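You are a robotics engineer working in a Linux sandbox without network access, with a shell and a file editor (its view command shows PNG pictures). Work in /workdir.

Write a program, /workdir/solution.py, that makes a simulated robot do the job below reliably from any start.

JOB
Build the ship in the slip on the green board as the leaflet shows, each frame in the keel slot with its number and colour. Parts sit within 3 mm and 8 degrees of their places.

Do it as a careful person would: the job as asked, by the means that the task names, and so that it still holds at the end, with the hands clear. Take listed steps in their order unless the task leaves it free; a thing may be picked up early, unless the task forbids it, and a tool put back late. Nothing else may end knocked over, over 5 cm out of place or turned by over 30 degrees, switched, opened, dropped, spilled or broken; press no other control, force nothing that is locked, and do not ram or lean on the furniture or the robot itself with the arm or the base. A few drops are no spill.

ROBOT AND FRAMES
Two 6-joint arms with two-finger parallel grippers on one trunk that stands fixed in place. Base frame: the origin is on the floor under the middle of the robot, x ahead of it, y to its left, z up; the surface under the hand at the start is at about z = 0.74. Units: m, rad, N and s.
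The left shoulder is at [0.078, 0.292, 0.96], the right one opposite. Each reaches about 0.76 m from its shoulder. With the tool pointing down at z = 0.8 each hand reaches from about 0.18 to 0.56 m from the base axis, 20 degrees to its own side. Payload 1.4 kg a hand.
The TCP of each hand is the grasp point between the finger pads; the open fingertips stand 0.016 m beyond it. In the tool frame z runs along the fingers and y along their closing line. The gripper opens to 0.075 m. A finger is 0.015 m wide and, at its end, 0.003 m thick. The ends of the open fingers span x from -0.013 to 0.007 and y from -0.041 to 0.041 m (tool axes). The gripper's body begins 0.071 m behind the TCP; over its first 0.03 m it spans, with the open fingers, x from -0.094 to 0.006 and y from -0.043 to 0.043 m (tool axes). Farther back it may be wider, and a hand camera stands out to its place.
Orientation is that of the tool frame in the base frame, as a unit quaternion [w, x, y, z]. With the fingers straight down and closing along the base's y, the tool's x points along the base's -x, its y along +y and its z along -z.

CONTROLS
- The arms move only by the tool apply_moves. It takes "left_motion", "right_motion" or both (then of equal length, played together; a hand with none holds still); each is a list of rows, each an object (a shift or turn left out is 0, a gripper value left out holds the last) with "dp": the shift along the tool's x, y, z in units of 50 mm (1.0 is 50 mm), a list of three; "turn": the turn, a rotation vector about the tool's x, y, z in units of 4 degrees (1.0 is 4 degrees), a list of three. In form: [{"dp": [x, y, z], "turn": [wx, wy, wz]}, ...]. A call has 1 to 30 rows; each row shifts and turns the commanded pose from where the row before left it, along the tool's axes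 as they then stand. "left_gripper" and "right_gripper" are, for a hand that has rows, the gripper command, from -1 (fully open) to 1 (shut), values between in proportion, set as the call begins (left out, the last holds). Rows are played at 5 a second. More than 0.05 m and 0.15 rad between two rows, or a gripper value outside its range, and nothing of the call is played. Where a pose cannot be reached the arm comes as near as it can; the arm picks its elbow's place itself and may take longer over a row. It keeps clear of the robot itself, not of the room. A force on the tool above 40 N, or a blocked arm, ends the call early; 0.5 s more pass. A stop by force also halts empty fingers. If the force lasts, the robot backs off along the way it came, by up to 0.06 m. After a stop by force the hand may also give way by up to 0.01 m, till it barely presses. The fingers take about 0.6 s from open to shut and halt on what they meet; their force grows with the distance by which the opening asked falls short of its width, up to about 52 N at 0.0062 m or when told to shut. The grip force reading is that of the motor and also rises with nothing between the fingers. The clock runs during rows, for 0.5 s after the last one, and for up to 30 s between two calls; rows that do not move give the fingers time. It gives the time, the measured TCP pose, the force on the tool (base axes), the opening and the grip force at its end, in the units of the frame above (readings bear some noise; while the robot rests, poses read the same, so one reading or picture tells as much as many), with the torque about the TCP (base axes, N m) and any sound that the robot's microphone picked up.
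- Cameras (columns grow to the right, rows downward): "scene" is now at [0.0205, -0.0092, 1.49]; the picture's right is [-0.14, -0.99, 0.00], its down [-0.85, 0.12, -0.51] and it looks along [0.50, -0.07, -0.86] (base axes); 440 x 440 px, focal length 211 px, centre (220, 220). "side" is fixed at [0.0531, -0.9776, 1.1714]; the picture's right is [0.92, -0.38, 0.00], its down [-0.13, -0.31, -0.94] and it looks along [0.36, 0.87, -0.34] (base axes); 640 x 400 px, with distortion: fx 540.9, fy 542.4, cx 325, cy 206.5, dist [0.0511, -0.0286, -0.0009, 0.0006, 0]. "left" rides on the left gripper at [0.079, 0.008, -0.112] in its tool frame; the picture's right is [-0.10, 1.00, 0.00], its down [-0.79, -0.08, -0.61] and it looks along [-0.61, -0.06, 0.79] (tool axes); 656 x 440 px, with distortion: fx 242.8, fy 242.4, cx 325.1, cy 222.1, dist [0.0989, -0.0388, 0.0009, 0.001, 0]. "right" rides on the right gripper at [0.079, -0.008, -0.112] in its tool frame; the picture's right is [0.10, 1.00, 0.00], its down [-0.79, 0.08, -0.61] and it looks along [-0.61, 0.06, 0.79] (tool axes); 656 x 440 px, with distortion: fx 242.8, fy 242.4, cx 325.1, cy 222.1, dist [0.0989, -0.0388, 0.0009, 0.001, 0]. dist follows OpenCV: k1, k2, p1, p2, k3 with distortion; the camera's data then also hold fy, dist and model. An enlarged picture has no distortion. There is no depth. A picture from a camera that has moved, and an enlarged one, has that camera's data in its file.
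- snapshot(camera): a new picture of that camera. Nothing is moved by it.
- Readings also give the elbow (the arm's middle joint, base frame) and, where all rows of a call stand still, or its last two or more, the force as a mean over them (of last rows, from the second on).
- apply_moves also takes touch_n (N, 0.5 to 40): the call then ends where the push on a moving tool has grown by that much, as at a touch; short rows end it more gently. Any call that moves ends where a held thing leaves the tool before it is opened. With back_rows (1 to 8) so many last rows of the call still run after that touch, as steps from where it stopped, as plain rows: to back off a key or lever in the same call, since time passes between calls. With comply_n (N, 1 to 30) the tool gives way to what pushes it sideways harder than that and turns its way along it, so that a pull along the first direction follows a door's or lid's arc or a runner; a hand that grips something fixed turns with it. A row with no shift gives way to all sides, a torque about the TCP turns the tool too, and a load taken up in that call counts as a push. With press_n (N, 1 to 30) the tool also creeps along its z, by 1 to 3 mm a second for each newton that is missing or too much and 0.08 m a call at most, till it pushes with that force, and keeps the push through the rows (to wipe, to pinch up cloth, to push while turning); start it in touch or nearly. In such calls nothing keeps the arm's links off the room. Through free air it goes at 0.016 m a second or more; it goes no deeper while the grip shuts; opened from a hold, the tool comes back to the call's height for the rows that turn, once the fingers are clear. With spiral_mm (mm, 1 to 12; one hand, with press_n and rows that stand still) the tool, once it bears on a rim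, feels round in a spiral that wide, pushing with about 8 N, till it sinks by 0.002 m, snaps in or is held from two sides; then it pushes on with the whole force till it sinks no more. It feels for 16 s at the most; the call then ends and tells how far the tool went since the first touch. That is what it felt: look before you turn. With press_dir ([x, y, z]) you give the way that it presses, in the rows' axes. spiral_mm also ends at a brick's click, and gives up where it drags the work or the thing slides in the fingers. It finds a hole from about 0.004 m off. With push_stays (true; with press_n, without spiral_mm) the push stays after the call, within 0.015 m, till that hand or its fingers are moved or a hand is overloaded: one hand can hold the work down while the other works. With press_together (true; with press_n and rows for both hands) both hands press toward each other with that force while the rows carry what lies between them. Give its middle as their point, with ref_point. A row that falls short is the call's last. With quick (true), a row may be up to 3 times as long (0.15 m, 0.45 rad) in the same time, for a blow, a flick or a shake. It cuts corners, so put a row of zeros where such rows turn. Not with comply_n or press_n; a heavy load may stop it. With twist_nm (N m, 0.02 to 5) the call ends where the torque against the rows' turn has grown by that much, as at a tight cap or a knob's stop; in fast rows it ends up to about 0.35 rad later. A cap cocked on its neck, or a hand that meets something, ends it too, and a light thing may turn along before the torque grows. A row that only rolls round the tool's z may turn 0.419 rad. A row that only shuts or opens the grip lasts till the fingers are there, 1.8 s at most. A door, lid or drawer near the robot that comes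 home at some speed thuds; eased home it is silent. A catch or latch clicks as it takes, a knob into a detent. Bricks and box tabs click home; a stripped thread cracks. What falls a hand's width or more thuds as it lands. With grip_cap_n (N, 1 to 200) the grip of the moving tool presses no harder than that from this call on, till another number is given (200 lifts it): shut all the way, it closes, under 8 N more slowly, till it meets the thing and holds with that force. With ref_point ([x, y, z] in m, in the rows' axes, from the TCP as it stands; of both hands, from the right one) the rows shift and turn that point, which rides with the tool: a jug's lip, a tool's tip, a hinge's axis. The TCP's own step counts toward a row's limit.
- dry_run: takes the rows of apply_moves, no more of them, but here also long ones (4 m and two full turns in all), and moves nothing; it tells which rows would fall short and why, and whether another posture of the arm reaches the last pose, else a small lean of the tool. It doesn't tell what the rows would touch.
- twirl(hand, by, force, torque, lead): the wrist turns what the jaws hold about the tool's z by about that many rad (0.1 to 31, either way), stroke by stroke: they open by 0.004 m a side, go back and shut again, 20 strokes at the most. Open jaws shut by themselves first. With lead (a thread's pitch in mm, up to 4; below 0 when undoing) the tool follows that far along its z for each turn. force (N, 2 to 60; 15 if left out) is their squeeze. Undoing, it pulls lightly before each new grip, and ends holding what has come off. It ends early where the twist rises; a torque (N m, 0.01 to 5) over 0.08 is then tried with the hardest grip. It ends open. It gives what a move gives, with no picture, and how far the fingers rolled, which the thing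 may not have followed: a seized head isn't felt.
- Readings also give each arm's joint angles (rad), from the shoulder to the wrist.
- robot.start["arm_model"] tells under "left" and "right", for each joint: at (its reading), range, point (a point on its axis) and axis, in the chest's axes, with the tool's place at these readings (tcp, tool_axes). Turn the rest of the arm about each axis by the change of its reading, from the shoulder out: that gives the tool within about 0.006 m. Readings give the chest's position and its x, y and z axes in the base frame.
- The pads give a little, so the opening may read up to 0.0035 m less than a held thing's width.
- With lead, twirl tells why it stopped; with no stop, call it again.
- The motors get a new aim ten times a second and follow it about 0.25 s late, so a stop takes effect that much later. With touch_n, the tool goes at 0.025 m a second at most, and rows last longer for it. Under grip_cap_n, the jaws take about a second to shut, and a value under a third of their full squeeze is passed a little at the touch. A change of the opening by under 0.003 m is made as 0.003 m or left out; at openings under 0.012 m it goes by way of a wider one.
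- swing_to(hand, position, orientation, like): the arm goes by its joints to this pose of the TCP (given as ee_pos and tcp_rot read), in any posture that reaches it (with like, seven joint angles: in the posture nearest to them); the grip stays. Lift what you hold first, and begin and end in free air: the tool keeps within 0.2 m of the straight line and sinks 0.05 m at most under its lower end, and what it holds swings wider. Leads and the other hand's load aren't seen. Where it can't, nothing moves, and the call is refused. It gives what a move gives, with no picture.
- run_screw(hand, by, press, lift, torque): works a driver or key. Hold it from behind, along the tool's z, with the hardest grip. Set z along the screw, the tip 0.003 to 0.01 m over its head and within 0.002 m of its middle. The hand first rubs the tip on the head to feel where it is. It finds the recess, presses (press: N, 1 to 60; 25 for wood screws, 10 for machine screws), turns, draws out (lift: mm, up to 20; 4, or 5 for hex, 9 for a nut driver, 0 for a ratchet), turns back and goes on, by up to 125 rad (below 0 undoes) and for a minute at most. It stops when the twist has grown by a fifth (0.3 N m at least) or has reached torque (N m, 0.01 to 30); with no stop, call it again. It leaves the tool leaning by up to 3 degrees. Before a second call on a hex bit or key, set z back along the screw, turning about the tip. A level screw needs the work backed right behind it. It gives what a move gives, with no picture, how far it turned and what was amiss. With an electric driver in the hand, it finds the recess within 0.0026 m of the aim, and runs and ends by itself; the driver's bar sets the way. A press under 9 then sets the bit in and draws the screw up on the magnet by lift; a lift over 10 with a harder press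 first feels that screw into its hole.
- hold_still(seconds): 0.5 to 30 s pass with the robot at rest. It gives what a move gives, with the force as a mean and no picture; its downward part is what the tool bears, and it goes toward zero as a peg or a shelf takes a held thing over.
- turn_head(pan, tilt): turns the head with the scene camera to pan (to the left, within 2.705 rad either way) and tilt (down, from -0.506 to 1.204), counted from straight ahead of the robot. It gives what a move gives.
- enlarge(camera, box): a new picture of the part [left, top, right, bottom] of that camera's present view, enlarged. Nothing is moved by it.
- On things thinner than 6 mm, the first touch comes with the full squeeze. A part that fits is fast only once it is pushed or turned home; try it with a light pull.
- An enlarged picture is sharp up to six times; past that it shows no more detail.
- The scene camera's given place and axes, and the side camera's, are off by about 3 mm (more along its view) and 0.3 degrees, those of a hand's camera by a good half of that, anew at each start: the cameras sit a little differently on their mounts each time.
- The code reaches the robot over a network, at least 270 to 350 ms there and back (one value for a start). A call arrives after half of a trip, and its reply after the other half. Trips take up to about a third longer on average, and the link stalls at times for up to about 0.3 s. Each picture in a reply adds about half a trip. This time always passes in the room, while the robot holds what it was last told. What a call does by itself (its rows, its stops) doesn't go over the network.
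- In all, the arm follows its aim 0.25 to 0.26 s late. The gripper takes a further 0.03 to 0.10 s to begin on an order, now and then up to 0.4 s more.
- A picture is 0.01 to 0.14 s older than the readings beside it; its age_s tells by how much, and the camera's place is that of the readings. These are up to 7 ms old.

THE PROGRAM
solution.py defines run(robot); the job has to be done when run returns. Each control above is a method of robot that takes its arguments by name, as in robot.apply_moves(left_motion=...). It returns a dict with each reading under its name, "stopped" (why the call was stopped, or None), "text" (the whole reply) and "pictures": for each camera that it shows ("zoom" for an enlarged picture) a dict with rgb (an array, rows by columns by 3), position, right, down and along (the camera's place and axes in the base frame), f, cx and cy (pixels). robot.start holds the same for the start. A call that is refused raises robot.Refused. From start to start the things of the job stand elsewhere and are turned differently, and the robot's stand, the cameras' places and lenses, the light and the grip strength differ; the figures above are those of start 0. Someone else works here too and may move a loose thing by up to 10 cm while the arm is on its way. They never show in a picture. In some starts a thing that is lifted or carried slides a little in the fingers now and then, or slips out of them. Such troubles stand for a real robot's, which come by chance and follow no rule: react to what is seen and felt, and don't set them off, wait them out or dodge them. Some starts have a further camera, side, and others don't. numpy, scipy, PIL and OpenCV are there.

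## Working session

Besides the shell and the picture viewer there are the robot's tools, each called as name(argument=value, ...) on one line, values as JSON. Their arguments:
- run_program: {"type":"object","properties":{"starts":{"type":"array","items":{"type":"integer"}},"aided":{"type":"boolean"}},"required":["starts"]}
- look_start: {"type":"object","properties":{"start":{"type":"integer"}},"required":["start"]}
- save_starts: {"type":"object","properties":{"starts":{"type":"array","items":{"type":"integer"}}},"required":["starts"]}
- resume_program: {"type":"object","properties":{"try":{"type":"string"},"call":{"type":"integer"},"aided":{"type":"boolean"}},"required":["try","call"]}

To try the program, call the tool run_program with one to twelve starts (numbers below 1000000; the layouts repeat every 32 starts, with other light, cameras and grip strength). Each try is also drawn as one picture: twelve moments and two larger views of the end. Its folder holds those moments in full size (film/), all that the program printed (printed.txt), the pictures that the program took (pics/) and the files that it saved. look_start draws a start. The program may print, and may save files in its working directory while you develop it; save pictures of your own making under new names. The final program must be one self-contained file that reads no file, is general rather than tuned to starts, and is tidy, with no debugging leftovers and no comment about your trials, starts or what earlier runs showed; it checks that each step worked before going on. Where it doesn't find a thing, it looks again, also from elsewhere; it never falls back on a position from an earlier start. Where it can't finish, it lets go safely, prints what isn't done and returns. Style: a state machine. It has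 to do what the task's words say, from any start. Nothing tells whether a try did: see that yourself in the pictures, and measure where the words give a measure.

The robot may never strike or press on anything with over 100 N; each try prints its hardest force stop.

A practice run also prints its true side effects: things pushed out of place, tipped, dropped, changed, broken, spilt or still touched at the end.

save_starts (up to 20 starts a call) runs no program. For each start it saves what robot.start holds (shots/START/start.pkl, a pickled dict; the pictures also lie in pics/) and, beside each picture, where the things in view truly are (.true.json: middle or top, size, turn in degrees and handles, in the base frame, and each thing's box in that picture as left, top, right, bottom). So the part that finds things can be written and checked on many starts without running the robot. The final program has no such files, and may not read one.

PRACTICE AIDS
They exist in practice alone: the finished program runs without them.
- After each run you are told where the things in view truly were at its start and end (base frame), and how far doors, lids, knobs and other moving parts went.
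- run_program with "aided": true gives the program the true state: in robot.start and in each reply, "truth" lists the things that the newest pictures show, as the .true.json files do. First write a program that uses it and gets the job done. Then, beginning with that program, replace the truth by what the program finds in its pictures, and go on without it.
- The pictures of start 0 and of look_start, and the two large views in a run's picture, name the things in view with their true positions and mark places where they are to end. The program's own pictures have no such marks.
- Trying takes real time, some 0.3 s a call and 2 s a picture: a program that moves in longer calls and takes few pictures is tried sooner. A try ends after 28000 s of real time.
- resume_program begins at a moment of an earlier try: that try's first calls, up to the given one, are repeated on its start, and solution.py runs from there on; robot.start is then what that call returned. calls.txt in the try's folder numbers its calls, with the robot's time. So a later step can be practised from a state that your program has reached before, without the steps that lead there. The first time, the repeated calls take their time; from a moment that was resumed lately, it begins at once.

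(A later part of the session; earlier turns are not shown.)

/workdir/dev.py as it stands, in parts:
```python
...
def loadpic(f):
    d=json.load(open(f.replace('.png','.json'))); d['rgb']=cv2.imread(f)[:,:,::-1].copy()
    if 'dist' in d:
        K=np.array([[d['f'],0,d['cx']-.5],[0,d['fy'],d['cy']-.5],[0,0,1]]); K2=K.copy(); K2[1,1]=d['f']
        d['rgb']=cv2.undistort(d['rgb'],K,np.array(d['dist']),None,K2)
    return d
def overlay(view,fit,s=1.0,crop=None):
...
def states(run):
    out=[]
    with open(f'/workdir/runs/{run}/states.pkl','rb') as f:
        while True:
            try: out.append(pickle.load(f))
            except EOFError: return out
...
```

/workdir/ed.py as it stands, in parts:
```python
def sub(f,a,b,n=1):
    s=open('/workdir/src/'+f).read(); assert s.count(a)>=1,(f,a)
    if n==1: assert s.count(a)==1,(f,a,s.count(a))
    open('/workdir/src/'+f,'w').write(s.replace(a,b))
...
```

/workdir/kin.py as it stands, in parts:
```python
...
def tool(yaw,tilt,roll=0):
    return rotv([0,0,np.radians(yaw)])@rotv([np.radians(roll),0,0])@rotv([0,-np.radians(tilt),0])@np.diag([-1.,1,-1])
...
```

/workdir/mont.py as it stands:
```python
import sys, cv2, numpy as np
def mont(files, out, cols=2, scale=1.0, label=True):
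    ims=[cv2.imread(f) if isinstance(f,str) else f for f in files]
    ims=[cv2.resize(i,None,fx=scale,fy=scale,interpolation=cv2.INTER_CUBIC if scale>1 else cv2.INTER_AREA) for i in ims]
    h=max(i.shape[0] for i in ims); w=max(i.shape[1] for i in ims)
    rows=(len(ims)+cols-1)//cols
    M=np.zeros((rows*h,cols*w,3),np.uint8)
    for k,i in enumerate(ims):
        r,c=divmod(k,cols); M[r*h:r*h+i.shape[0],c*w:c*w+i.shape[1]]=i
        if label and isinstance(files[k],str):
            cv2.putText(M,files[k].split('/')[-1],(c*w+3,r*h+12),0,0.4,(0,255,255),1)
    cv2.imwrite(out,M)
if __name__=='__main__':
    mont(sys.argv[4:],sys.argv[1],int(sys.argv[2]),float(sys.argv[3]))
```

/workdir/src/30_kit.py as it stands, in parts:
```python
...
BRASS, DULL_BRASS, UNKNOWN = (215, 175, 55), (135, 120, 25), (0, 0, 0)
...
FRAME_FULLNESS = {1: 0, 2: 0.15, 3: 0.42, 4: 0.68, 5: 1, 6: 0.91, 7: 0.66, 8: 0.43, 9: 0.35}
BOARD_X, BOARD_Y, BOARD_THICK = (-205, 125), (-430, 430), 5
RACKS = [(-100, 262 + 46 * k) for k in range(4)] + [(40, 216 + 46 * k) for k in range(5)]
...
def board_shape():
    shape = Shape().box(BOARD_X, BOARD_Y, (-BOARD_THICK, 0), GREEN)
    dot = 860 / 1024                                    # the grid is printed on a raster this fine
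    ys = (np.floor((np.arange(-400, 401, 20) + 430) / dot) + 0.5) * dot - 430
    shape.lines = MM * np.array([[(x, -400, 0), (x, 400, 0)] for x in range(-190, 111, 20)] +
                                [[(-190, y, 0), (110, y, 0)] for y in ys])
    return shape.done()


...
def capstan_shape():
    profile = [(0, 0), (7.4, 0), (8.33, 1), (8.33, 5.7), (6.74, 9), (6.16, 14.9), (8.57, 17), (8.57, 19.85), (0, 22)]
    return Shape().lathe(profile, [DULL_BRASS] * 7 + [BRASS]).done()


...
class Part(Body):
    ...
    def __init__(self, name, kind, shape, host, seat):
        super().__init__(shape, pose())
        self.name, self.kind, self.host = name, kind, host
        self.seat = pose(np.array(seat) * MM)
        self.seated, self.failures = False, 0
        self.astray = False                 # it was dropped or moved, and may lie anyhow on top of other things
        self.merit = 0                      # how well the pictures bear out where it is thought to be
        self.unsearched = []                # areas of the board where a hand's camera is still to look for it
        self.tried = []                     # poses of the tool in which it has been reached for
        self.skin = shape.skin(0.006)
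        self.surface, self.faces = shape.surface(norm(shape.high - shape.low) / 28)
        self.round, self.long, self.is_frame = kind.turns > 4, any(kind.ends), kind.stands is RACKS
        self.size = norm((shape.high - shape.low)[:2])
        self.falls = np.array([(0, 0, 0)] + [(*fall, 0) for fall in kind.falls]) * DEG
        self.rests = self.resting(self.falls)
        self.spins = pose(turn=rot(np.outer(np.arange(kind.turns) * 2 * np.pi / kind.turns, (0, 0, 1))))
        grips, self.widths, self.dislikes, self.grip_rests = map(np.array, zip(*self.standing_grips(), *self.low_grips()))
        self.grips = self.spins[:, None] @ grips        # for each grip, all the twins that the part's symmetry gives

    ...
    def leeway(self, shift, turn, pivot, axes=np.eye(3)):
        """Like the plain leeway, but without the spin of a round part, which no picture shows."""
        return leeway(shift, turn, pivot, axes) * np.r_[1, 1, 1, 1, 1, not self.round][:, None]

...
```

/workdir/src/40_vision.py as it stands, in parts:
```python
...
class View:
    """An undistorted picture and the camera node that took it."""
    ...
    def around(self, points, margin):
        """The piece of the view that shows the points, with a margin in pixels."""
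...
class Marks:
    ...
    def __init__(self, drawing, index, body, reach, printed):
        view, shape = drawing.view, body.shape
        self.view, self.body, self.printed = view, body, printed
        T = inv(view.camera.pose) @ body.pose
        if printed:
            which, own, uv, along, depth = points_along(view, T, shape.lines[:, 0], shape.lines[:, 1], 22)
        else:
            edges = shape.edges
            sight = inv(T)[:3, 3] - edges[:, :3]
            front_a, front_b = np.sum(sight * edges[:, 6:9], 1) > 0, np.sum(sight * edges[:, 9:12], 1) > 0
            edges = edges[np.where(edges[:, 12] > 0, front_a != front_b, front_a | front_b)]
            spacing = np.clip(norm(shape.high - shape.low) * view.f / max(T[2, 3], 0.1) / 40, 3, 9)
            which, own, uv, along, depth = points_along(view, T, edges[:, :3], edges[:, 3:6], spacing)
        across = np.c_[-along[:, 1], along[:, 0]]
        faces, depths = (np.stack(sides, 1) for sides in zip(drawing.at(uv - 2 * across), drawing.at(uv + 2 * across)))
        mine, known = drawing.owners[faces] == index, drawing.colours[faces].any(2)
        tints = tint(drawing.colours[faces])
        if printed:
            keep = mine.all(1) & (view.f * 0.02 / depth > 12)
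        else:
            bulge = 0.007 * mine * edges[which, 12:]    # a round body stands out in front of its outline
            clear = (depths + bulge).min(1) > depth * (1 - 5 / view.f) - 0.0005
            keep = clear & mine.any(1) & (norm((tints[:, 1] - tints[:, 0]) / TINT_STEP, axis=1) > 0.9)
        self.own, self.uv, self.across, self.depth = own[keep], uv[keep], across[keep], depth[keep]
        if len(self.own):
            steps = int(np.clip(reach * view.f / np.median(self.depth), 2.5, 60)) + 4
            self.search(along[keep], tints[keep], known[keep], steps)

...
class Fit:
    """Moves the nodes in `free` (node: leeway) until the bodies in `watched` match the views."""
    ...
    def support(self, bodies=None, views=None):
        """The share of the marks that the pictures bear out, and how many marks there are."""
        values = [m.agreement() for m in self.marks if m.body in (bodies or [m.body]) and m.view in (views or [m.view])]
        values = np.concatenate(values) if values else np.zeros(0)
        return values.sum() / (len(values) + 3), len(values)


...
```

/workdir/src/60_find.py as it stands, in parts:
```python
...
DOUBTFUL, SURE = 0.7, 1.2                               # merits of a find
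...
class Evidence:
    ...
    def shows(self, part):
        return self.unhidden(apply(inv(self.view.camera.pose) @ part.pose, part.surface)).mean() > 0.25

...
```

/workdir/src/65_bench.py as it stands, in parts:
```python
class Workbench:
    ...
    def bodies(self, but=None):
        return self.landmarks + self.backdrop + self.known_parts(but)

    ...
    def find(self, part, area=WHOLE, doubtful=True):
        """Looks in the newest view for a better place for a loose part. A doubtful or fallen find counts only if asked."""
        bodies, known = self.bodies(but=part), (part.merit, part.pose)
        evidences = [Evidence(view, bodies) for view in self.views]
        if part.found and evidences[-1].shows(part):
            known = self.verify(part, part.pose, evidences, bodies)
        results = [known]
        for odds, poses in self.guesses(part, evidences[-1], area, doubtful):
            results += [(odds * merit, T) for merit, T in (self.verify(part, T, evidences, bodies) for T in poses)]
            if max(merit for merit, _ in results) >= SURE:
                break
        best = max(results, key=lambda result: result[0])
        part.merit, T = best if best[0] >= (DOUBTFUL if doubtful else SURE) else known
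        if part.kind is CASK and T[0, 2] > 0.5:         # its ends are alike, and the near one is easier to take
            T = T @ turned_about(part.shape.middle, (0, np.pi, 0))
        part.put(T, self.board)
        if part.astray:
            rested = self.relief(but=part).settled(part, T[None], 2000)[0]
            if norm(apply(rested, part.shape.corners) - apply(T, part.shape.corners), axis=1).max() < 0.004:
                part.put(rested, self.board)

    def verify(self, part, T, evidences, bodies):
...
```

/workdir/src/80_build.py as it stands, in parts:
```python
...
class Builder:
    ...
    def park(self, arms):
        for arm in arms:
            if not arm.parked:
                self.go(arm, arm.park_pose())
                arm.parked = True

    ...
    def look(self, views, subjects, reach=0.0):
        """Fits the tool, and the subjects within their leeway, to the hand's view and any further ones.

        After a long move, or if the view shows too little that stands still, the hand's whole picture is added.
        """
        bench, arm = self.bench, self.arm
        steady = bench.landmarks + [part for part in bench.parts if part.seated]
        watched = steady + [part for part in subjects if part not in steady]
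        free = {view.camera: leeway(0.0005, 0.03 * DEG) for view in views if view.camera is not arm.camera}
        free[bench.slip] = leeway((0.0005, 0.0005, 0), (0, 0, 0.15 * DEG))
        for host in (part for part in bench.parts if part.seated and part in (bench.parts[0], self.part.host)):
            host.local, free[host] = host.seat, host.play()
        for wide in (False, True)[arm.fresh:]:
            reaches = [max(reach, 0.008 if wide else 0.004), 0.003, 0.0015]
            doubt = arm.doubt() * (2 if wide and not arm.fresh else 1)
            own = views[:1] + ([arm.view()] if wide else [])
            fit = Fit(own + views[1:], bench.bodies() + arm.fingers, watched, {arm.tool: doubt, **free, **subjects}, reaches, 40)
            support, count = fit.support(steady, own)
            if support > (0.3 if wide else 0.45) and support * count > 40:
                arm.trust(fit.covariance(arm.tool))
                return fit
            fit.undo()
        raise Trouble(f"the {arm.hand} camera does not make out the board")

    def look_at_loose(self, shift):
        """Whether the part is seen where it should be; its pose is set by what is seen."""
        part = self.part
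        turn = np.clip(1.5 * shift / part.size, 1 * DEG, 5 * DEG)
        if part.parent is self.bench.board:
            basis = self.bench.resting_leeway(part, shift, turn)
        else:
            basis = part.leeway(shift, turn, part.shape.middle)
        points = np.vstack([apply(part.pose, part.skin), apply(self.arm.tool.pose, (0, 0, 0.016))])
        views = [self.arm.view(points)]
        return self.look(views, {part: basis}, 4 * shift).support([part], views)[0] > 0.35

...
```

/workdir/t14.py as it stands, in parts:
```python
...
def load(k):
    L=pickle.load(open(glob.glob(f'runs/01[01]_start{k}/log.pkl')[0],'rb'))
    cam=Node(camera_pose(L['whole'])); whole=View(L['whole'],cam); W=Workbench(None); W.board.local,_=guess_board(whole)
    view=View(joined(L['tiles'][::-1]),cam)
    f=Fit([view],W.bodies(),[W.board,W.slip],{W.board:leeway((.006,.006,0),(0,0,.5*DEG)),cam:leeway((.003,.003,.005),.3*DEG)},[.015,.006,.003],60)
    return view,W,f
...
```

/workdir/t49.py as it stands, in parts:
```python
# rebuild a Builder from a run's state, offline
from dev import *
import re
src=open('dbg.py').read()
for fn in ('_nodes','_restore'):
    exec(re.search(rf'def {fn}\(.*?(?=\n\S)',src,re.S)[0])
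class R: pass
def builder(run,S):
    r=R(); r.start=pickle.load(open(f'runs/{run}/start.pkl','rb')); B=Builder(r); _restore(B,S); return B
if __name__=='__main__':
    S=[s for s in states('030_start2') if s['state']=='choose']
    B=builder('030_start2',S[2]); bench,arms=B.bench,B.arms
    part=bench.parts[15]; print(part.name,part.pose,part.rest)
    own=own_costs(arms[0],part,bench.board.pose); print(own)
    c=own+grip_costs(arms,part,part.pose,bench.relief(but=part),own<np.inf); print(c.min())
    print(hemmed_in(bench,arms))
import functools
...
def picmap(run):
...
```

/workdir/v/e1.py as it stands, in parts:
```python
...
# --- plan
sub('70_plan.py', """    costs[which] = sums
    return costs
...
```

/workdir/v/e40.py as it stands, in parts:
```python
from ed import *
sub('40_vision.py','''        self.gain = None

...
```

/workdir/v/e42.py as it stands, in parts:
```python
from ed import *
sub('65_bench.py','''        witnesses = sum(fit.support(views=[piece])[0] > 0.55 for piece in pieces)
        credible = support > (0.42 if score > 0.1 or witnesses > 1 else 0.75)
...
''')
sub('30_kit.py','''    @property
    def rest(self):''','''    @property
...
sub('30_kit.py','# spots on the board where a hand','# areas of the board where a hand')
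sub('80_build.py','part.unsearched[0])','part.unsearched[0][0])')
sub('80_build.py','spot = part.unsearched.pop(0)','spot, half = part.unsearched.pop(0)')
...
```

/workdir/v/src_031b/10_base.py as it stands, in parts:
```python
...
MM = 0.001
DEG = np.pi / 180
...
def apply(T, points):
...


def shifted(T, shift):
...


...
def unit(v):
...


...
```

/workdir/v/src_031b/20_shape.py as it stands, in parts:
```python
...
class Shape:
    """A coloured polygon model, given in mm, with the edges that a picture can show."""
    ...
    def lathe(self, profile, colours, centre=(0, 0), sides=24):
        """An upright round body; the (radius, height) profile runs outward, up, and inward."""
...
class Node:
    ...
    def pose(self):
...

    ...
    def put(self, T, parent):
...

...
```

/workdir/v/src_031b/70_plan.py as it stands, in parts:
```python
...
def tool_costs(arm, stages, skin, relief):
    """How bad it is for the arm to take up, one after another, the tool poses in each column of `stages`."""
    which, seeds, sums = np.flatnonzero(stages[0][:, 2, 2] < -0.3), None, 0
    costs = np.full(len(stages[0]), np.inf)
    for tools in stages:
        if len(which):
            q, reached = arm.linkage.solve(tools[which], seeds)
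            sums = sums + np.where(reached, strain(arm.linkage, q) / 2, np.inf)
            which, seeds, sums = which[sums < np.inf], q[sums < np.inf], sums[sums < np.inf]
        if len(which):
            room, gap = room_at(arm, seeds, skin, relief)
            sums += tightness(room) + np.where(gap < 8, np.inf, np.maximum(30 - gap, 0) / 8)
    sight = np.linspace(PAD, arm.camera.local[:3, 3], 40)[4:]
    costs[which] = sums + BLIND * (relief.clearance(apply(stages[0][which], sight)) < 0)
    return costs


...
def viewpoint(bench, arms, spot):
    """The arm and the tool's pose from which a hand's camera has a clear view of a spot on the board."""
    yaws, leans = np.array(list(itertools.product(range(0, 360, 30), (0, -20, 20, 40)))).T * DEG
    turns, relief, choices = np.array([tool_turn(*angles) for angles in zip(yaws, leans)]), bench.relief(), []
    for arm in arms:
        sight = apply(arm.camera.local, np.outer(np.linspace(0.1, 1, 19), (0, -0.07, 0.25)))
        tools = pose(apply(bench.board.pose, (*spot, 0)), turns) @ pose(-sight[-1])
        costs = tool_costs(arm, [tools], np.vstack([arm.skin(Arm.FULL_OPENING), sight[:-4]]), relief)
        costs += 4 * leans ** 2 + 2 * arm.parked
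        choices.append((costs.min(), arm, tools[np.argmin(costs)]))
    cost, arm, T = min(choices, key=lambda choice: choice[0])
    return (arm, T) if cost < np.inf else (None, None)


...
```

```bash
cd /workdir && ls shots | tr '\n' ' '; ./lg 031_start23 | grep -A3 '\] calibrate' | sed 's/ real=[0-9]* cpu=[0-9]*//g' | cut -c1-130;  ./lg 031_start23 | grep -A1 '\] approach\|\] carry\|plan' | grep ' f[0-9]\|plan' | cut -c1-75 | awk '{printf "%s |", $0} NR%3==0{print ""}' | head -24; python3 mont.py v/o.png 3 0.62 runs/031_start25/f21[2356].jpg runs/031_start25/f234.jpg runs/031_start25/f268.jpg runs/031_start23/w172.jpg runs/031_start23/w176.jpg runs/031_start23/f276.jpg
```

```text
0 1 10 11 12 13 14 15 2 3 4 5 6 7 8 9 [14 t=8] calibrate aft deck
 f001 v1 tool[2.6 -0. 6.2][-0. -0.7 -0.2] st 0.77/829 | cam 0.61/86 [-0.3 2.3 0.1][-0. -0. -0.]
 f002 v1 tool[-0.8 0.9 -0.1][0.3 -0.1 -0.2] st 0.81/583 | cam 0.66/82 [0. 0.1 0.1][-0. -0. -0.]
 f003 v1 tool[1.5 -0.2 1.8][0.2 -0. 0.] st 0.85/835 | cam 0.70/83 [-0. -0.1 -0.2][-0. -0. -0.]
--
[54 t=102] calibrate capstan
 f015 v1 tool[-1. 0. 1.2][-0.2 -0.2 0.1] st 0.80/859 | cam 0.66/79 [-0.5 -1.1 -0.2][-0. -0. 0.]
 f016 v1 tool[1.5 -1.1 0.2][-0.3 -0.1 0.2] st 0.84/698 | cam 0.66/82 [0.1 0. -0.1][-0. -0. 0.]
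 f017 v1 tool[3.8 0.4 3.9][-0.2 -0.2 0.] st 0.87/873 | cam 0.66/84 [-0.1 0.4 -1.][-0. -0. 0.]
 plan keel left cost 2.2 spot [0. 0. 49.] lean 21 to board/slip [0. 0. 14.] | f020 v2 tool[2.2 1.6 -0.1][-0.3 0.7 -0.1] st 0.82/1049 | cam 0.73/153 [-0. | f024 v3 tool[-0.8 -1.7 1.9][-0.1 0.3 0.2] st 0.79/1054 | cam 0.91/73 [0.1  |
 plan frame 1 left cost 2.4 spot [-17. 0. 40.] lean 28 to keel [0. 120. 15. | f036 v2 tool[-0.9 -1.3 -0.6][0.4 -0.2 0.1] st 0.81/1229 | frame 1 0.60/88  | f040 v2 tool[-0.2 1.1 -0.3][0.1 -0.1 0.1] st 0.77/1437 | cam 0.61/113 [-0. |
 plan frame 2 left cost 1.8 spot [-20. 0. 40.] lean 28 to keel [0. 90. 15.7 | f048 v2 tool[-0.4 -1.5 -0.8][0.1 -0.2 0.1] st 0.84/934 | frame 2 0.69/92 [ | f052 v2 tool[0.6 0.5 -0.2][-0.1 0. 0.1] st 0.75/1684 | cam 0.56/143 [-0.1  |
 plan frame 3 left cost 1.9 spot [-23. 0. 40.] lean 21 to keel [0. 60. 15.7 | f060 v2 tool[-0.5 -0.6 -0.4][0.1 -0.1 0.1] st 0.77/1678 | cam 0.65/59 [-0. | f064 v2 tool[0.4 1.1 0.4][-0.1 -0.1 -0.1] st 0.75/1955 | cam 0.48/175 [-0. |
 plan frame 4 left cost 1.9 spot [-23. 0. 40.] lean 28 to keel [0. 30. 15.7 | f072 v2 tool[0.1 -0.2 0.][0.3 -0.2 -0.2] st 0.87/627 | frame 4 0.60/96 [0. | f076 v2 tool[0.9 -0.4 -0.3][0. -0. 0.3] st 0.74/2057 | cam 0.51/174 [-0.3  |
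 plan frame 5 left cost 2.4 spot [-17. 0. 40.] lean 28 to keel [0. 0. 15.7] | f084 v2 tool[-1. -0.9 0.2][0.3 -0.1 0.] st 0.78/1330 | frame 5 0.63/93 [0. | f088 v2 tool[0. 1.3 0.4][-0.2 0.1 0.] st 0.73/2181 | cam 0.46/168 [-0.2 0. |
 plan frame 6 left cost 1.9 spot [-23. 0. 40.] lean 28 to keel [0. -30. 15. | f098 v2 tool[-0.6 -0.6 -0.9][0.1 -0.1 0.1] st 0.81/1434 | frame 6 0.63/94  | f102 v2 tool[1.1 0.6 1.][-0.3 -0. 0.2] st 0.74/2255 | cam 0.51/158 [-0.3 0 |
 plan frame 7 left cost 2.3 spot [-20. 0. 40.] lean 28 to keel [0. -60. 15. | f111 v2 tool[-0.4 -0.2 0.1][0.1 -0. -0.] st 0.80/1908 | frame 7 0.58/96 [0 | f115 v2 tool[0.6 1.1 0.7][-0.2 -0.1 0.1] st 0.75/2347 | cam 0.53/128 [-0.6 |
 plan frame 8 left cost 2.3 spot [-20. 0. 40.] lean 35 to keel [0. -90. 15. | f125 v2 tool[-0.7 -0.7 -0.6][0.1 -0.1 -0.] st 0.89/986 | frame 8 0.72/89 [ | f129 v2 tool[0.8 0.1 0.6][-0.2 -0.1 0.3] st 0.74/2194 | cam 0.49/81 [-0.6  |
 plan frame 9 left cost 3.5 spot [-17. 0. 40.] lean 42 to keel [0. -120. 15 | f142 v2 tool[-0.6 -0.8 -0.4][0.1 -0. 0.1] st 0.80/1403 | cam 0.50/20 [-0.5 | f146 v2 tool[0.4 0.9 0.6][-0.3 -0.1 0.1] st 0.75/1898 | cam 0.46/39 [0.1 - |
 plan aft deck right cost 5.9 spot [0. -39. 16.5] lean 28 to keel [0. 79. 6 | f156 v2 tool[-3.6 -2.7 -2.6][-0.8 -0.1 0.3] st 0.65/296 | aft deck 0.81/48 | f160 v3 tool[-0.8 1.6 2.1][0.2 0.7 -0.1] st 0.70/1721 | cam 0.57/54 [-0.3  |
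 plan fore deck right cost 2.7 spot [0. -7. 16.5] lean 14 to keel [0. -75.  | f172 v2 tool[4.8 -2.1 -5.7][-0.1 -0.1 -0.2] st 0.64/910 | fore deck 0.22/3 | plan fore deck right cost 3.7 spot [0. -7. 16.5] lean 7 to keel [0. -75. 6 |
 f173 v2 tool[6.2 0.7 -5.][0.2 -0.1 0.2] st 0.58/957 | fore deck 0.15/243 [ | plan fore deck right cost 4.0 spot [0. -7. 16.5] lean -0 to keel [0. -75.  | f174 v2 tool[-2.7 -4. -4.][-0. 0.4 0.] st 0.68/768 | fore deck 0.31/214 [- |
 plan fore deck right cost 7.0 spot [0. -7. 16.5] lean 14 to keel [0. -75.  | f175 v2 tool[1.4 -5.9 -2.8][-0.4 -0.2 0.3] st 0.51/870 | fore deck 0.39/49 | plan fore deck right cost 6.0 spot [0. -7. 16.5] lean 14 to keel [0. -75.  |
 f176 v2 tool[1. -2.3 -1.3][-0.6 -0.1 -0.1] st 0.53/793 | fore deck 0.78/46 | f180 v3 tool[-1. 7.8 -1.9][-0. -0.2 -0.2] st 0.33/1939 | cam 0.13/84 [-0.2 | plan deckhouse left cost 4.9 spot [-0. 0. 23.] lean 21 to aft deck [0. 7.  |
 f194 v2 tool[1.7 1.7 1.2][-0.5 0.5 -0.1] st 0.77/648 | deckhouse 0.95/142  | f198 v2 tool[-1.4 -0.7 0.1][-0.4 0.2 0.2] st 0.71/1578 | aft deck 0.51/206 | plan grating right cost 10.9 spot [0. 0. 20.] lean -21 to fore deck [0. 29 |
 f204 v2 tool[9.4 2.2 7.4][-0. -0.3 0.] st 0.65/859 | grating 0.73/321 [5.9 | f208 v2 tool[2.2 -3.1 2.4][0.6 -0.6 0.3] st 0.63/1432 | cam 0.41/3 [0. -0. | plan far cask right cost 6.0 spot [0. 0. 16.5] lean 28 to aft deck [25. -5 |
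 f215 v2 tool[7.7 0.8 -6.][-0.5 -0.1 0.2] st 0.75/1139 | cam 0.59/9 [-1.1 0 | f219 v2 tool[-3.3 1.6 2.8][0.2 0.6 -0.1] st 0.76/1960 | keel 0.45/22 [0. - | plan near cask left cost 5.0 spot [0. 0. 16.5] lean 14 to aft deck [-25. - |
 f228 v2 tool[1.7 0.5 1.9][-0.2 0.6 -0.3] st 0.79/754 | near cask 0.85/194  | f232 v2 tool[0.4 0.5 -0.2][-0. -0.3 -0.] st 0.69/2569 | cam 0.58/103 [-0.3 | plan capstan right cost 41.5 spot [0. 1.6 16.4] lean -58 to board/slip [-1 |
 f252 v2 tool[-0.5 -2.9 -0.4][0.9 -0.3 0.4] st 0.40/235 | capstan 0.57/122  | f259 v2 tool[3.9 7.6 -3.3][0.4 -0. 0.3] st 0.74/1056 | capstan 0.27/86 [-0 | plan capstan right cost 13.8 spot [0. 1.6 17.6] lean 58 to fore deck [0. - |
 f266 v2 tool[-5.8 0.8 -1.1][0.4 0.4 0.3] st 0.79/977 | capstan 0.48/124 [- | f270 v2 tool[6. 3.2 -5.4][-1.1 -0.6 0.1] st 0.59/1319 | keel 0.51/41 [0.1  | plan aft mast right cost 3.3 spot [0. 0. 116.] lean 35 to aft deck [0. -39 |
 f277 v2 tool[4.6 7.7 -1.9][-0.5 -0.5 -0.1] st 0.62/1793 | cam 0.42/47 [-0. | f281 v2 tool[-1.6 0.7 1.][0.1 0.4 -0.3] st 0.75/1751 | cam 0.60/13 [0.3 -0 | plan fore mast right cost 2.1 spot [0. 0. 116.] lean 28 to fore deck [0. - |
 f287 v2 tool[0.4 9.5 -2.1][-0.3 -0.1 -0.3] st 0.86/831 | fore mast 0.56/10 | f291 v2 tool[1.4 2.4 -0.4][0.1 -0.2 -0.2] st 0.72/2739 | keel 0.60/16 [0.  |
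```

save_starts(starts=[16,17,18,19,20,21,22,23,24,25,26,27,28,29,30,31])

```text
shots/16: start.pkl, pics/000_scene.true.json, pics/000_right.true.json, pics/000_left.true.json, pics/000_side.true.json
shots/17: start.pkl, pics/000_scene.true.json, pics/000_right.true.json, pics/000_left.true.json, pics/000_side.true.json
shots/18: start.pkl, pics/000_scene.true.json, pics/000_right.true.json, pics/000_left.true.json, pics/000_side.true.json
shots/19: start.pkl, pics/000_scene.true.json, pics/000_right.true.json, pics/000_left.true.json, pics/000_side.true.json
shots/20: start.pkl, pics/000_scene.true.json, pics/000_right.true.json, pics/000_left.true.json, pics/000_side.true.json
shots/21: start.pkl, pics/000_scene.true.json, pics/000_right.true.json, pics/000_left.true.json, pics/000_side.true.json
shots/22: start.pkl, pics/000_scene.true.json, pics/000_right.true.json, pics/000_left.true.json, pics/000_side.true.json
shots/23: start.pkl, pics/000_scene.true.json, pics/000_right.true.json, pics/000_left.true.json, pics/000_side.true.json
shots/24: start.pkl, pics/000_scene.true.json, pics/000_right.true.json, pics/000_left.true.json, pics/000_side.true.json
shots/25: start.pkl, pics/000_scene.true.json, pics/000_right.true.json, pics/000_left.true.json, pics/000_side.true.json
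shots/26: start.pkl, pics/000_scene.true.json, pics/000_right.true.json, pics/000_left.true.json, pics/000_side.true.json
shots/27: start.pkl, pics/000_scene.true.json, pics/000_right.true.json, pics/000_left.true.json, pics/000_side.true.json
shots/28: start.pkl, pics/000_scene.true.json, pics/000_right.true.json, pics/000_left.true.json, pics/000_side.true.json
shots/29: start.pkl, pics/000_scene.true.json, pics/000_right.true.json, pics/000_left.true.json, pics/000_side.true.json
shots/30: start.pkl, pics/000_scene.true.json, pics/000_right.true.json, pics/000_left.true.json, pics/000_side.true.json
shots/31: start.pkl, pics/000_scene.true.json, pics/000_right.true.json, pics/000_left.true.json, pics/000_side.true.json
```

View /workdir/v/o.png

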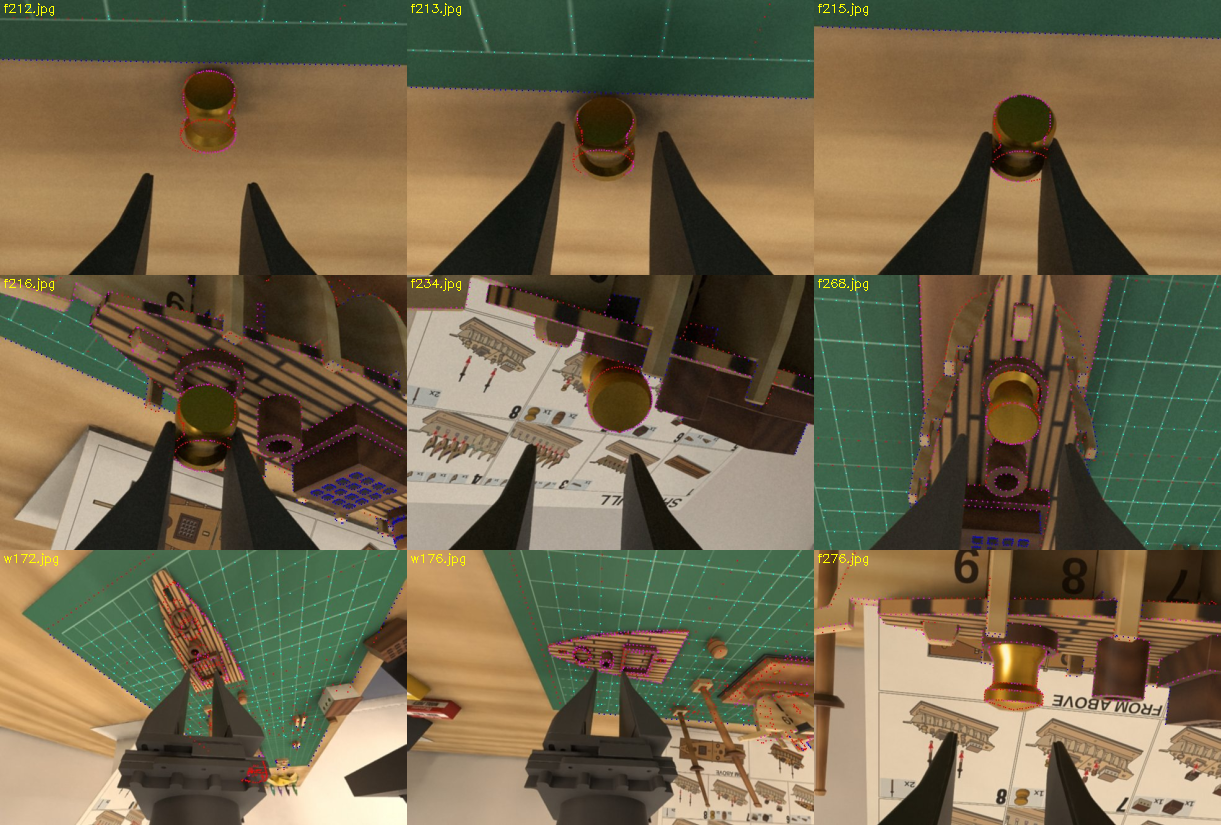

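```bash
cd /workdir && ./lg 031_start23 | grep ' f0[01][0-9]\| f15[6-9]\| f160\| f17[2-9]\| f18[0-3]' | cut -c1-70; python3 - <<'EOF'
import json,glob
for k in range(32):
    T={}
    for f in glob.glob(f'/workdir/shots/{k}/pics/*.true.json'):
        d=json.load(open(f)); d=d['things'] if isinstance(d,dict) else d
        for t in d: T[t['name']]=t
    print(k,[(n,[round(v,3) for v in t['centre']],t['yaw'],t['tilt']) for n,t in T.items() if t.get('tilt',0)>8])
EOF
for r in runs/031_*; do echo -n "$r: "; grep -o ' v[23] tool.* st 0\.[0-9]*/[0-9]*' $r/log.txt | sed 's/.*st //' | awk -F/ '{b=int($1*10); h[b]++} END{for(i=2;i<10;i++) printf "%d:%d ", i,h[i]; print ""}'; done
```

```text
 f001 v1 tool[2.6 -0. 6.2][-0. -0.7 -0.2] st 0.77/829 | cam 0.61/86 [-
 f002 v1 tool[-0.8 0.9 -0.1][0.3 -0.1 -0.2] st 0.81/583 | cam 0.66/82 
 f003 v1 tool[1.5 -0.2 1.8][0.2 -0. 0.] st 0.85/835 | cam 0.70/83 [-0.
 f004 v2 tool[-3.6 -13.2 -2.6][-0.7 -0. -0.1] st 0.56/507
 f005 v2 tool[-3.3 -2.2 0.3][-1.1 0.2 0.2] st 0.50/496
 f006 v2 tool[-6. -2.7 -1.7][-0.5 -0.6 -0.4] st 0.66/823
 f007 v2 tool[0.8 -3.9 -0.7][-0.3 -0.3 0.2] st 0.69/916 | cam 0.00/5 [
 f008 v2 tool[-0.3 -2.5 -1.8][-0.4 0.2 0.3] st 0.53/512
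 f009 v2 tool[4.6 4.5 0.2][0.4 -0.1 0.1] st 0.83/1284 | cam 0.80/75 [-
 f010 v2 tool[5.1 -7.4 -4.9][-0.3 0.5 -0.1] st 0.59/867 | cam 0.21/90 
 f011 v2 tool[-1. -1.1 -0.][1. -0. 0.1] st 0.82/1420 | cam 0.78/139 [0
 f012 v2 tool[-4.8 7.3 1.8][0.2 0.6 -0.3] st 0.78/1491 | cam 0.73/436 
 f013 v2 tool[1.6 -7.5 3.4][0.6 1.2 -0.3] st 0.83/1266 | cam 0.76/234 
 f014 v2 tool[2.6 4.3 2.4][-0.2 0.8 -0.6] st 0.84/1242 | cam 0.75/285 
 f015 v1 tool[-1. 0. 1.2][-0.2 -0.2 0.1] st 0.80/859 | cam 0.66/79 [-0
 f016 v1 tool[1.5 -1.1 0.2][-0.3 -0.1 0.2] st 0.84/698 | cam 0.66/82 [
 f017 v1 tool[3.8 0.4 3.9][-0.2 -0.2 0.] st 0.87/873 | cam 0.66/84 [-0
 f018 v2 tool[1.5 -2.6 0.6][0.4 -0.1 0.2] st 0.85/1169 | cam 0.79/36 [
 f019 v2 tool[1. 1.9 -0.9][0.1 -0.1 -0.2] st 0.88/769
 f156 v2 tool[-3.6 -2.7 -2.6][-0.8 -0.1 0.3] st 0.65/296 | aft deck 0.
 f157 v1 tool[-0.3 1.1 -2.][-0. 0.1 -0.1] st 0.66/122 | aft deck 0.83/
 f158 v2 tool[1.4 0.4 0.1][0.1 0.2 -0.3] st 0.65/98 | aft deck 0.78/46
 f159 v2 tool[-0. 0.1 -0.1][0. 0.1 -0.] st 0.66/101 | aft deck 0.78/46
 f160 v3 tool[-0.8 1.6 2.1][0.2 0.7 -0.1] st 0.70/1721 | cam 0.57/54 [
 f172 v2 tool[4.8 -2.1 -5.7][-0.1 -0.1 -0.2] st 0.64/910 | fore deck 0
 f173 v2 tool[6.2 0.7 -5.][0.2 -0.1 0.2] st 0.58/957 | fore deck 0.15/
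 f174 v2 tool[-2.7 -4. -4.][-0. 0.4 0.] st 0.68/768 | fore deck 0.31/2
 f175 v2 tool[1.4 -5.9 -2.8][-0.4 -0.2 0.3] st 0.51/870 | fore deck 0.
 f176 v2 tool[1. -2.3 -1.3][-0.6 -0.1 -0.1] st 0.53/793 | fore deck 0.
 f177 v1 tool[-0.8 -0.2 -1.2][-0. -0.1 -0.1] st 0.64/285 | fore deck 0
 f178 v2 tool[1. 0.1 1.2][0.1 0.2 0.] st 0.61/293 | fore deck 0.75/466
 f179 v2 tool[-0. -0. 0.][-0. 0. 0.] st 0.60/296 | fore deck 0.75/463 
 f180 v3 tool[-1. 7.8 -1.9][-0. -0.2 -0.2] st 0.33/1939 | cam 0.13/84 
 f181 v2 tool[-0.1 3.1 -0.6][0.3 0.1 0.1] st 0.56/662 | cam 0.26/89 [0
 f182 v2 tool[1.2 -0.1 0.5][0.1 0.1 -0.] st 0.53/455 | cam 0.35/94 [0.
 gate 12.5 f182 [-1.4 -0.7 9.2][-1.6 -0.4 16.9] r[-3.7 -0.8 -0.1] aim 
 f183 v2 tool[-0.9 -1.2 -0.][0.1 0. 0.1] st 0.53/466 | cam 0.33/90 [-0
 gate 3.5 f183 [-0.7 0.2 9.2][-0.7 0.5 17.4] r[-3.9 -1.2 0.] aim [-0.9
0 []
1 [('cargo grating', [0.307, -0.467, 0.754], 12.0, 14)]
2 []
3 []
4 []
5 []
6 []
7 []
8 []
9 []
10 [('cargo grating', [0.46, -0.421, 0.754], 69.0, 13)]
11 []
12 [('cargo grating', [0.207, -0.31, 0.754], 69.0, 12)]
13 [('white deckhouse', [0.306, -0.427, 0.758], -107.0, 11), ('cargo grating', [0.479, -0.48, 0.753], 145.0, 9)]
14 []
15 [('cargo grating', [0.256, -0.274, 0.754], -18.0, 12)]
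16 []
17 [('white deckhouse', [0.311, -0.465, 0.759], 70.0, 14), ('cargo grating', [0.534, -0.624, 0.754], -74.0, 12)]
18 []
19 [('cargo grating', [0.258, -0.301, 0.754], -31.0, 12)]
20 []
21 [('white deckhouse', [0.312, -0.121, 0.759], -13.0, 12), ('cargo grating', [0.312, -0.526, 0.755], -151.0, 15)]
22 []
23 [('cargo grating', [0.257, -0.237, 0.754], -146.0, 11), ('brass capstan', [0.324, -0.439, 0.748], -6.0, 90)]
24 [('water cask', [0.56, 0.119, 0.747], -52.0, 84)]
25 [('brass capstan', [0.613, -0.258, 0.748], 91.0, 90)]
26 []
27 [('cargo grating', [0.254, -0.309, 0.754], -159.0, 11)]
28 []
29 []
30 []
31 []
runs/031_start16: 2:0 3:1 4:0 5:0 6:2 7:25 8:34 9:2 
runs/031_start17: 2:0 3:0 4:0 5:2 6:8 7:30 8:38 9:2 
runs/031_start18: 2:0 3:0 4:0 5:11 6:13 7:35 8:17 9:0 
runs/031_start19: 2:0 3:0 4:0 5:1 6:7 7:39 8:27 9:0 
runs/031_start20: 2:0 3:0 4:0 5:0 6:16 7:40 8:11 9:1 
runs/031_start21: 2:0 3:0 4:0 5:1 6:25 7:39 8:16 9:1 
runs/031_start22: 2:0 3:0 4:0 5:0 6:22 7:27 8:24 9:2 
runs/031_start23: 2:0 3:2 4:3 5:23 6:15 7:50 8:16 9:0 
runs/031_start24: 2:0 3:0 4:0 5:1 6:15 7:64 8:68 9:10 
runs/031_start25: 2:0 3:0 4:1 5:0 6:7 7:57 8:27 9:1 
runs/031_start26: 2:0 3:0 4:0 5:6 6:18 7:20 8:17 9:3 
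runs/031_start27: 2:0 3:0 4:0 5:0 6:31 7:70 8:25 9:0 
```

```bash
cd /workdir && cat > t57.py <<'EOF'
# alias test on the wide views after long moves
from t49 import *
for run in sys.argv[1:]:
  SS=states(run); pm=picmap(run); out=[]
  for a,b in zip(SS,SS[1:]):
    if a['state'] in('comb','approach','carry') and b['state']!='recover':
        pics=[loadpic(pm[n]) for n in range(a['calls']+1,b['calls']+1) if n in pm]; pics=[p for p in pics if p['f']<240 and p['rgb'].shape[1]>600]
        if not pics: continue
        B=builder(run,b); arm,W=B.arm,B.bench; view=View(pics[0],arm.camera); start=arm.tool.local; res=[]; t0=time.time()
        steady=W.landmarks+[p for p in W.parts if p.seated]
        for step in itertools.product((0,-1,1),repeat=2):
            arm.tool.local=shifted(start,0.02*np.r_[step,0])
            fit=Fit([view],W.bodies()+arm.fingers,steady,{arm.tool:leeway(0.001,0.2*DEG)},[0.002],1); res.append(fit.support()[0])
        k=np.argmax(res[1:])+1; out.append(f"{res[0]:.2f}/{res[k]:.2f}"+('*'+str(k) if res[k]>res[0] else ''))
  print(run,f'{time.time()-t0:.1f}s',' '.join(out),flush=True)
EOF
python3 t57.py 031_start23 031_start21 > v/a.txt & python3 t57.py 031_start18 031_start26; wait; cat v/a.txt
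```

```text
031_start18 0.6s 0.73/0.60 0.59/0.46 0.81/0.58 0.63/0.52 0.83/0.78 0.87/0.77 0.73/0.44 0.74/0.46 0.78/0.45 0.76/0.44 0.71/0.46 0.75/0.40 0.83/0.47 0.72/0.34 0.69/0.40 0.72/0.29 0.74/0.39 0.70/0.24 0.66/0.42 0.67/0.18 0.83/0.48 0.67/0.20 0.74/0.37 0.68/0.20 0.64/0.45 0.72/0.24 0.51/0.40 0.69/0.35 0.70/0.40 0.60/0.37 0.70/0.48 0.64/0.40 0.62/0.48 0.78/0.29 0.79/0.63 0.67/0.34 0.67/0.49 0.80/0.45 0.69/0.26 0.75/0.31 0.76/0.32 0.72/0.29
031_start26 0.7s 0.83/0.77 0.85/0.80 0.69/0.46 0.72/0.46 0.76/0.46 0.73/0.43 0.70/0.48 0.72/0.41 0.82/0.49 0.72/0.32 0.66/0.39 0.72/0.28 0.73/0.38 0.69/0.21 0.67/0.41 0.65/0.17 0.82/0.50 0.66/0.18 0.74/0.39 0.64/0.18 0.90/0.77 0.67/0.19 0.92/0.73 0.68/0.57 0.79/0.65 0.62/0.30 0.95/0.84 0.59/0.40 0.66/0.47 0.74/0.29 0.64/0.45 0.65/0.34 0.68/0.34 0.76/0.40 0.63/0.25 0.73/0.32 0.80/0.46 0.65/0.28
031_start23 0.7s 0.54/0.87*2 0.49/0.83*2 0.68/0.88*2 0.68/0.86*2 0.48/0.84*2 0.83/0.66 0.59/0.80*2 0.81/0.72 0.79/0.67 0.84/0.76 0.85/0.67 0.82/0.65 0.86/0.56 0.84/0.80 0.81/0.75 0.76/0.49 0.77/0.50 0.81/0.50 0.77/0.45 0.73/0.50 0.77/0.44 0.85/0.52 0.75/0.37 0.69/0.39 0.75/0.32 0.77/0.37 0.75/0.30 0.71/0.43 0.74/0.26 0.87/0.55 0.73/0.20 0.76/0.36 0.76/0.21 0.64/0.85*2 0.68/0.29 0.57/0.69*2 0.52/0.62*2 0.69/0.83*2 0.45/0.75*2 0.48/0.73*2 0.67/0.36 0.78/0.59 0.71/0.45 0.69/0.54 0.58/0.35 0.69/0.47 0.75/0.30 0.80/0.69 0.69/0.41 0.48/0.61*2 0.48/0.60*2 0.81/0.91*2 0.72/0.51 0.65/0.80*2 0.71/0.51 0.60/0.37 0.67/0.42 0.71/0.35 0.71/0.42 0.86/0.59 0.46/0.64*5 0.73/0.55 0.79/0.61 0.58/0.28 0.63/0.23 0.72/0.34 0.86/0.44 0.67/0.28
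031_start21 0.6s 0.80/0.54 0.82/0.77 0.84/0.82 0.71/0.45 0.74/0.48 0.80/0.49 0.74/0.42 0.73/0.47 0.69/0.32 0.86/0.49 0.72/0.33 0.67/0.42 0.70/0.24 0.72/0.40 0.57/0.17 0.68/0.42 0.65/0.25 0.87/0.55 0.68/0.41 0.68/0.37 0.68/0.26 0.74/0.37 0.63/0.22 0.85/0.57 0.72/0.29 0.73/0.46 0.67/0.55 0.63/0.43 0.62/0.30 0.79/0.71 0.61/0.40 0.61/0.47 0.64/0.27 0.73/0.47 0.73/0.34 0.90/0.79 0.58/0.34 0.59/0.28 0.65/0.31 0.81/0.44 0.58/0.24
```

```bash
cd /workdir && sed -n 1,20p src/20_shape.py && sed -n '/def done/,/def skin/p' src/20_shape.py && cat > v/e43.py <<'EOF'
from ed import *
# grid alias
sub('80_build.py','''            own = views[:1] + ([arm.view()] if wide else [])
''','''            own = views[:1] + ([self.take_bearings(steady, doubt)] if wide else [])
''')
sub('80_build.py','''    def look_at_loose(self, shift):''','''    def take_bearings(self, steady, doubt):
        """Places the tool by the hand's whole picture. The board's grid fits a cell off too, so these are tried."""
        tool, view, bodies = self.arm.tool, self.arm.view(), self.bench.bodies() + self.arm.fingers
        results = [(0.3, tool.local)]
        Fit([view], bodies, steady, {tool: doubt}, [0.008, 0.003], 40)
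        for T in shifted(tool.local, GRID * MM * np.array(list(itertools.product((0, -1, 1), (0, -1, 1), [0])))):
            tool.local = T
            results.append((Fit([view], bodies, steady, {tool: leeway(0.001, 0.2 * DEG)}, [0.002], 1).support()[0], T))
        tool.local = max(results, key=lambda result: result[0])[1]
        return view

    def look_at_loose(self, shift):''')
sub('30_kit.py','BOARD_X, BOARD_Y, BOARD_THICK = (-205, 125), (-430, 430), 5','BOARD_X, BOARD_Y, BOARD_THICK, GRID = (-205, 125), (-430, 430), 5, 20')
sub('30_kit.py','np.arange(-400, 401, 20)','np.arange(-400, 401, GRID)')
sub('30_kit.py','range(-190, 111, 20)','range(-190, 111, GRID)')
# two directions for stubby parts
sub('65_bench.py','''        part.put(T, self.board)
        if part.astray:
            rested''','''        part.put(T, self.board)
        rays = np.array([unit(part.middle - e.view.camera.pose[:3, 3]) for e in evidences if e.shows(part)])
        if part.stubby and (rays @ rays.T > 0.87).all():    # from one side, it looks alike upright and lying
            part.merit = min(part.merit, 0.99 * SURE)
        if part.astray:
            rested''')
sub('30_kit.py','''        self.size = norm(''','''        self.stubby = self.round and not kind.stands
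        self.size = norm(''')
sub('70_plan.py','''        costs += 4 * leans ** 2 + 2 * arm.parked
''','''        likeness = turns @ unit(sight[-1] - arm.camera.local[:3, 3]) @ unit(target - bench.head.pose[:3, 3])
        costs += 4 * leans ** 2 + 2 * arm.parked + 40 * np.maximum(likeness - 0.75, 0)
''')
sub('70_plan.py','''        tools = pose(apply(bench.board.pose, (*spot, 0)), turns) @ pose(-sight[-1])''','''        tools = pose(target, turns) @ pose(-sight[-1])''')
sub('70_plan.py','''    for arm in arms:
        sight = ''','''    target = apply(bench.board.pose, (*spot, 0))
    for arm in arms:
        sight = ''')
sub('70_plan.py','''from which a hand's camera has a clear view of a spot on the board."""''','''from which a hand's camera sees a spot on the board, and not as the head does."""''')
# beam
sub('70_plan.py','np.where(gap < 8, np.inf, np.maximum(30 - gap, 0) / 8)','np.where(gap < 4, np.inf, np.maximum(30 - gap, 0) / 8 + np.maximum(10 - gap, 0))')
EOF
python3 v/e43.py
```

```text
# ----------------------------------------------------------------------------- shapes

class Shape:
    """A coloured polygon model, given in mm, with the edges that a picture can show."""

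    def __init__(self):
        self.loops, self.normals, self.colours = [], [], []
        self.edge_rows = []
        self.lines = np.zeros((0, 2, 3))

    def face(self, loops, normal, colour):
        self.loops.append([np.asarray(loop, float) * MM for loop in loops])
        self.normals.append(unit(np.asarray(normal, float)))
        self.colours.append(colour)

    def edge(self, a, b, normal_a, normal_b, painted=False):
        """A blunt edge between faces of one colour shows only where it is the outline."""
        blunt = not painted and np.dot(unit(normal_a), unit(normal_b)) > 0.85
        self.edge_rows.append(np.r_[a * MM, b * MM, normal_a, normal_b, blunt])
    def done(self):
        self.points = np.vstack([loop for face in self.loops for loop in face])
        sizes = [[len(loop) for loop in face] for face in self.loops]
        self.first = np.cumsum([0] + [sum(size) for size in sizes])
        self.cuts = [np.cumsum(size)[:-1] for size in sizes]
        self.normals = np.array(self.normals)
        self.colours = np.array(self.colours, float)
        self.edges = np.array(self.edge_rows)
        self.low, self.high = self.points.min(0), self.points.max(0)
        self.corners = np.array(list(itertools.product(*zip(self.low, self.high))))
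        self.middle = (self.low + self.high) / 2
        return self

    def surface(self, spacing):
        """Points spread evenly over the faces, and the face of each."""
        points, faces = [], []
        for index, (loops, normal) in enumerate(zip(self.loops, self.normals)):
            along = unit(loops[0][1] - loops[0][0])
            axes = np.array([along, np.cross(normal, along)])
            flat = [((loop - loops[0][0]) @ axes.T / spacing).astype(np.float32) for loop in loops]
            ranges = [np.arange(low + RNG.random(), high) for low, high in zip(flat[0].min(0), flat[0].max(0))]
            for spot in itertools.product(*ranges):
                if sum(cv2.pointPolygonTest(ring, spot, False) > 0 for ring in flat) % 2:
                    points.append(loops[0][0] + spacing * np.array(spot) @ axes)
                    faces.append(index)
        return np.array(points), np.array(faces)

    def skin(self, spacing):
```

```bash
cd /workdir && cat > v/e44.py <<'EOF'
from ed import *
sub('20_shape.py','''    def __init__(self):
        self.loops''','''    def __init__(self, shiny=False):
        self.shiny = shiny                  # it mirrors what is around it, so its colours tell little
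        self.loops''')
sub('40_vision.py','''drawing.colours[faces].any(2)
''','''drawing.colours[faces].any(2)
        known &= ~(mine & shape.shiny)
''')
sub('30_kit.py','return Shape().lathe(profile, [DULL_BRASS]','return Shape(shiny=True).lathe(profile, [DULL_BRASS]')
EOF
python3 v/e44.py; cat > t58.py <<'EOF'
from t49 import *
ims=[]
for d in sorted(glob.glob('runs/031_*')):
  run=d[5:]; SS=states(run); pm=picmap(run); out=[]
  for a,b in zip(SS,SS[1:]):
    if a['part']=='capstan' and a['state'] in('approach','check','line_up'):
        pics=[loadpic(pm[n]) for n in range(a['calls']+1,b['calls']+1) if n in pm]; pics=[p for p in pics if p['f']>240]
        if not pics: continue
        B=builder(run,b); arm,W,part=B.arm,B.bench,B.part; view=View(pics[-1],arm.camera); res=[]; L0=part.local
        for shiny in (False,True):
            part.shape.shiny=shiny; part.local=L0
            fit=Fit([view],W.bodies()+arm.fingers,[part],{part:part.leeway(0.001,2*DEG,part.shape.middle)},[0.003,0.0015],20); res.append(fit.support()[0])
        out.append(f"{a['state'][:2]} {res[0]:.2f}/{res[1]:.2f}")
        if a['state']=='check' or run[-2:]in('23','25'): ims.append(cv2.resize(overlay(*(lambda p:(p,Fit([p],W.bodies()+arm.fingers,[part],{},[.0015])))(view.around(apply(part.pose,part.shape.corners),5)),2),(200,200)))
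  print(run,' '.join(out),flush=True)
ims=ims[:24]; ims+=[ims[0]*0]*(24-len(ims)); cv2.imwrite('v/o.png',np.vstack([np.hstack(ims[k:k+6]) for k in range(0,24,6)]))
EOF
python3 t58.py
```

```text
031_start16 
031_start17 ap 0.60/0.91 li 0.48/0.90 ch 0.68/0.93
031_start18 ap 0.66/0.92 li 0.67/0.94 ch 0.70/0.94
031_start19 ap 0.66/0.92 li 0.62/0.91 ch 0.79/0.90
031_start20 ap 0.67/0.90 li 0.45/0.88 ch 0.64/0.88
031_start21 ap 0.52/0.91 li 0.45/0.89 ch 0.73/0.90
031_start22 ap 0.66/0.90 li 0.43/0.84 ch 0.61/0.85
031_start23 ap 0.59/0.78 li 0.26/0.80 ch 0.51/0.81 ap 0.47/0.82 li 0.42/0.85 ch 0.37/0.80
031_start24 
031_start25 ap 0.45/0.52 li 0.46/0.58 ch 0.31/0.49 ap 0.53/0.82 li 0.61/0.87 ch 0.61/0.78 ap 0.57/0.74 ch 0.50/0.72
031_start26 ap 0.76/0.91 li 0.65/0.92 ch 0.60/0.89
031_start27 ap 0.72/0.89 li 0.59/0.91 ch 0.61/0.92
```

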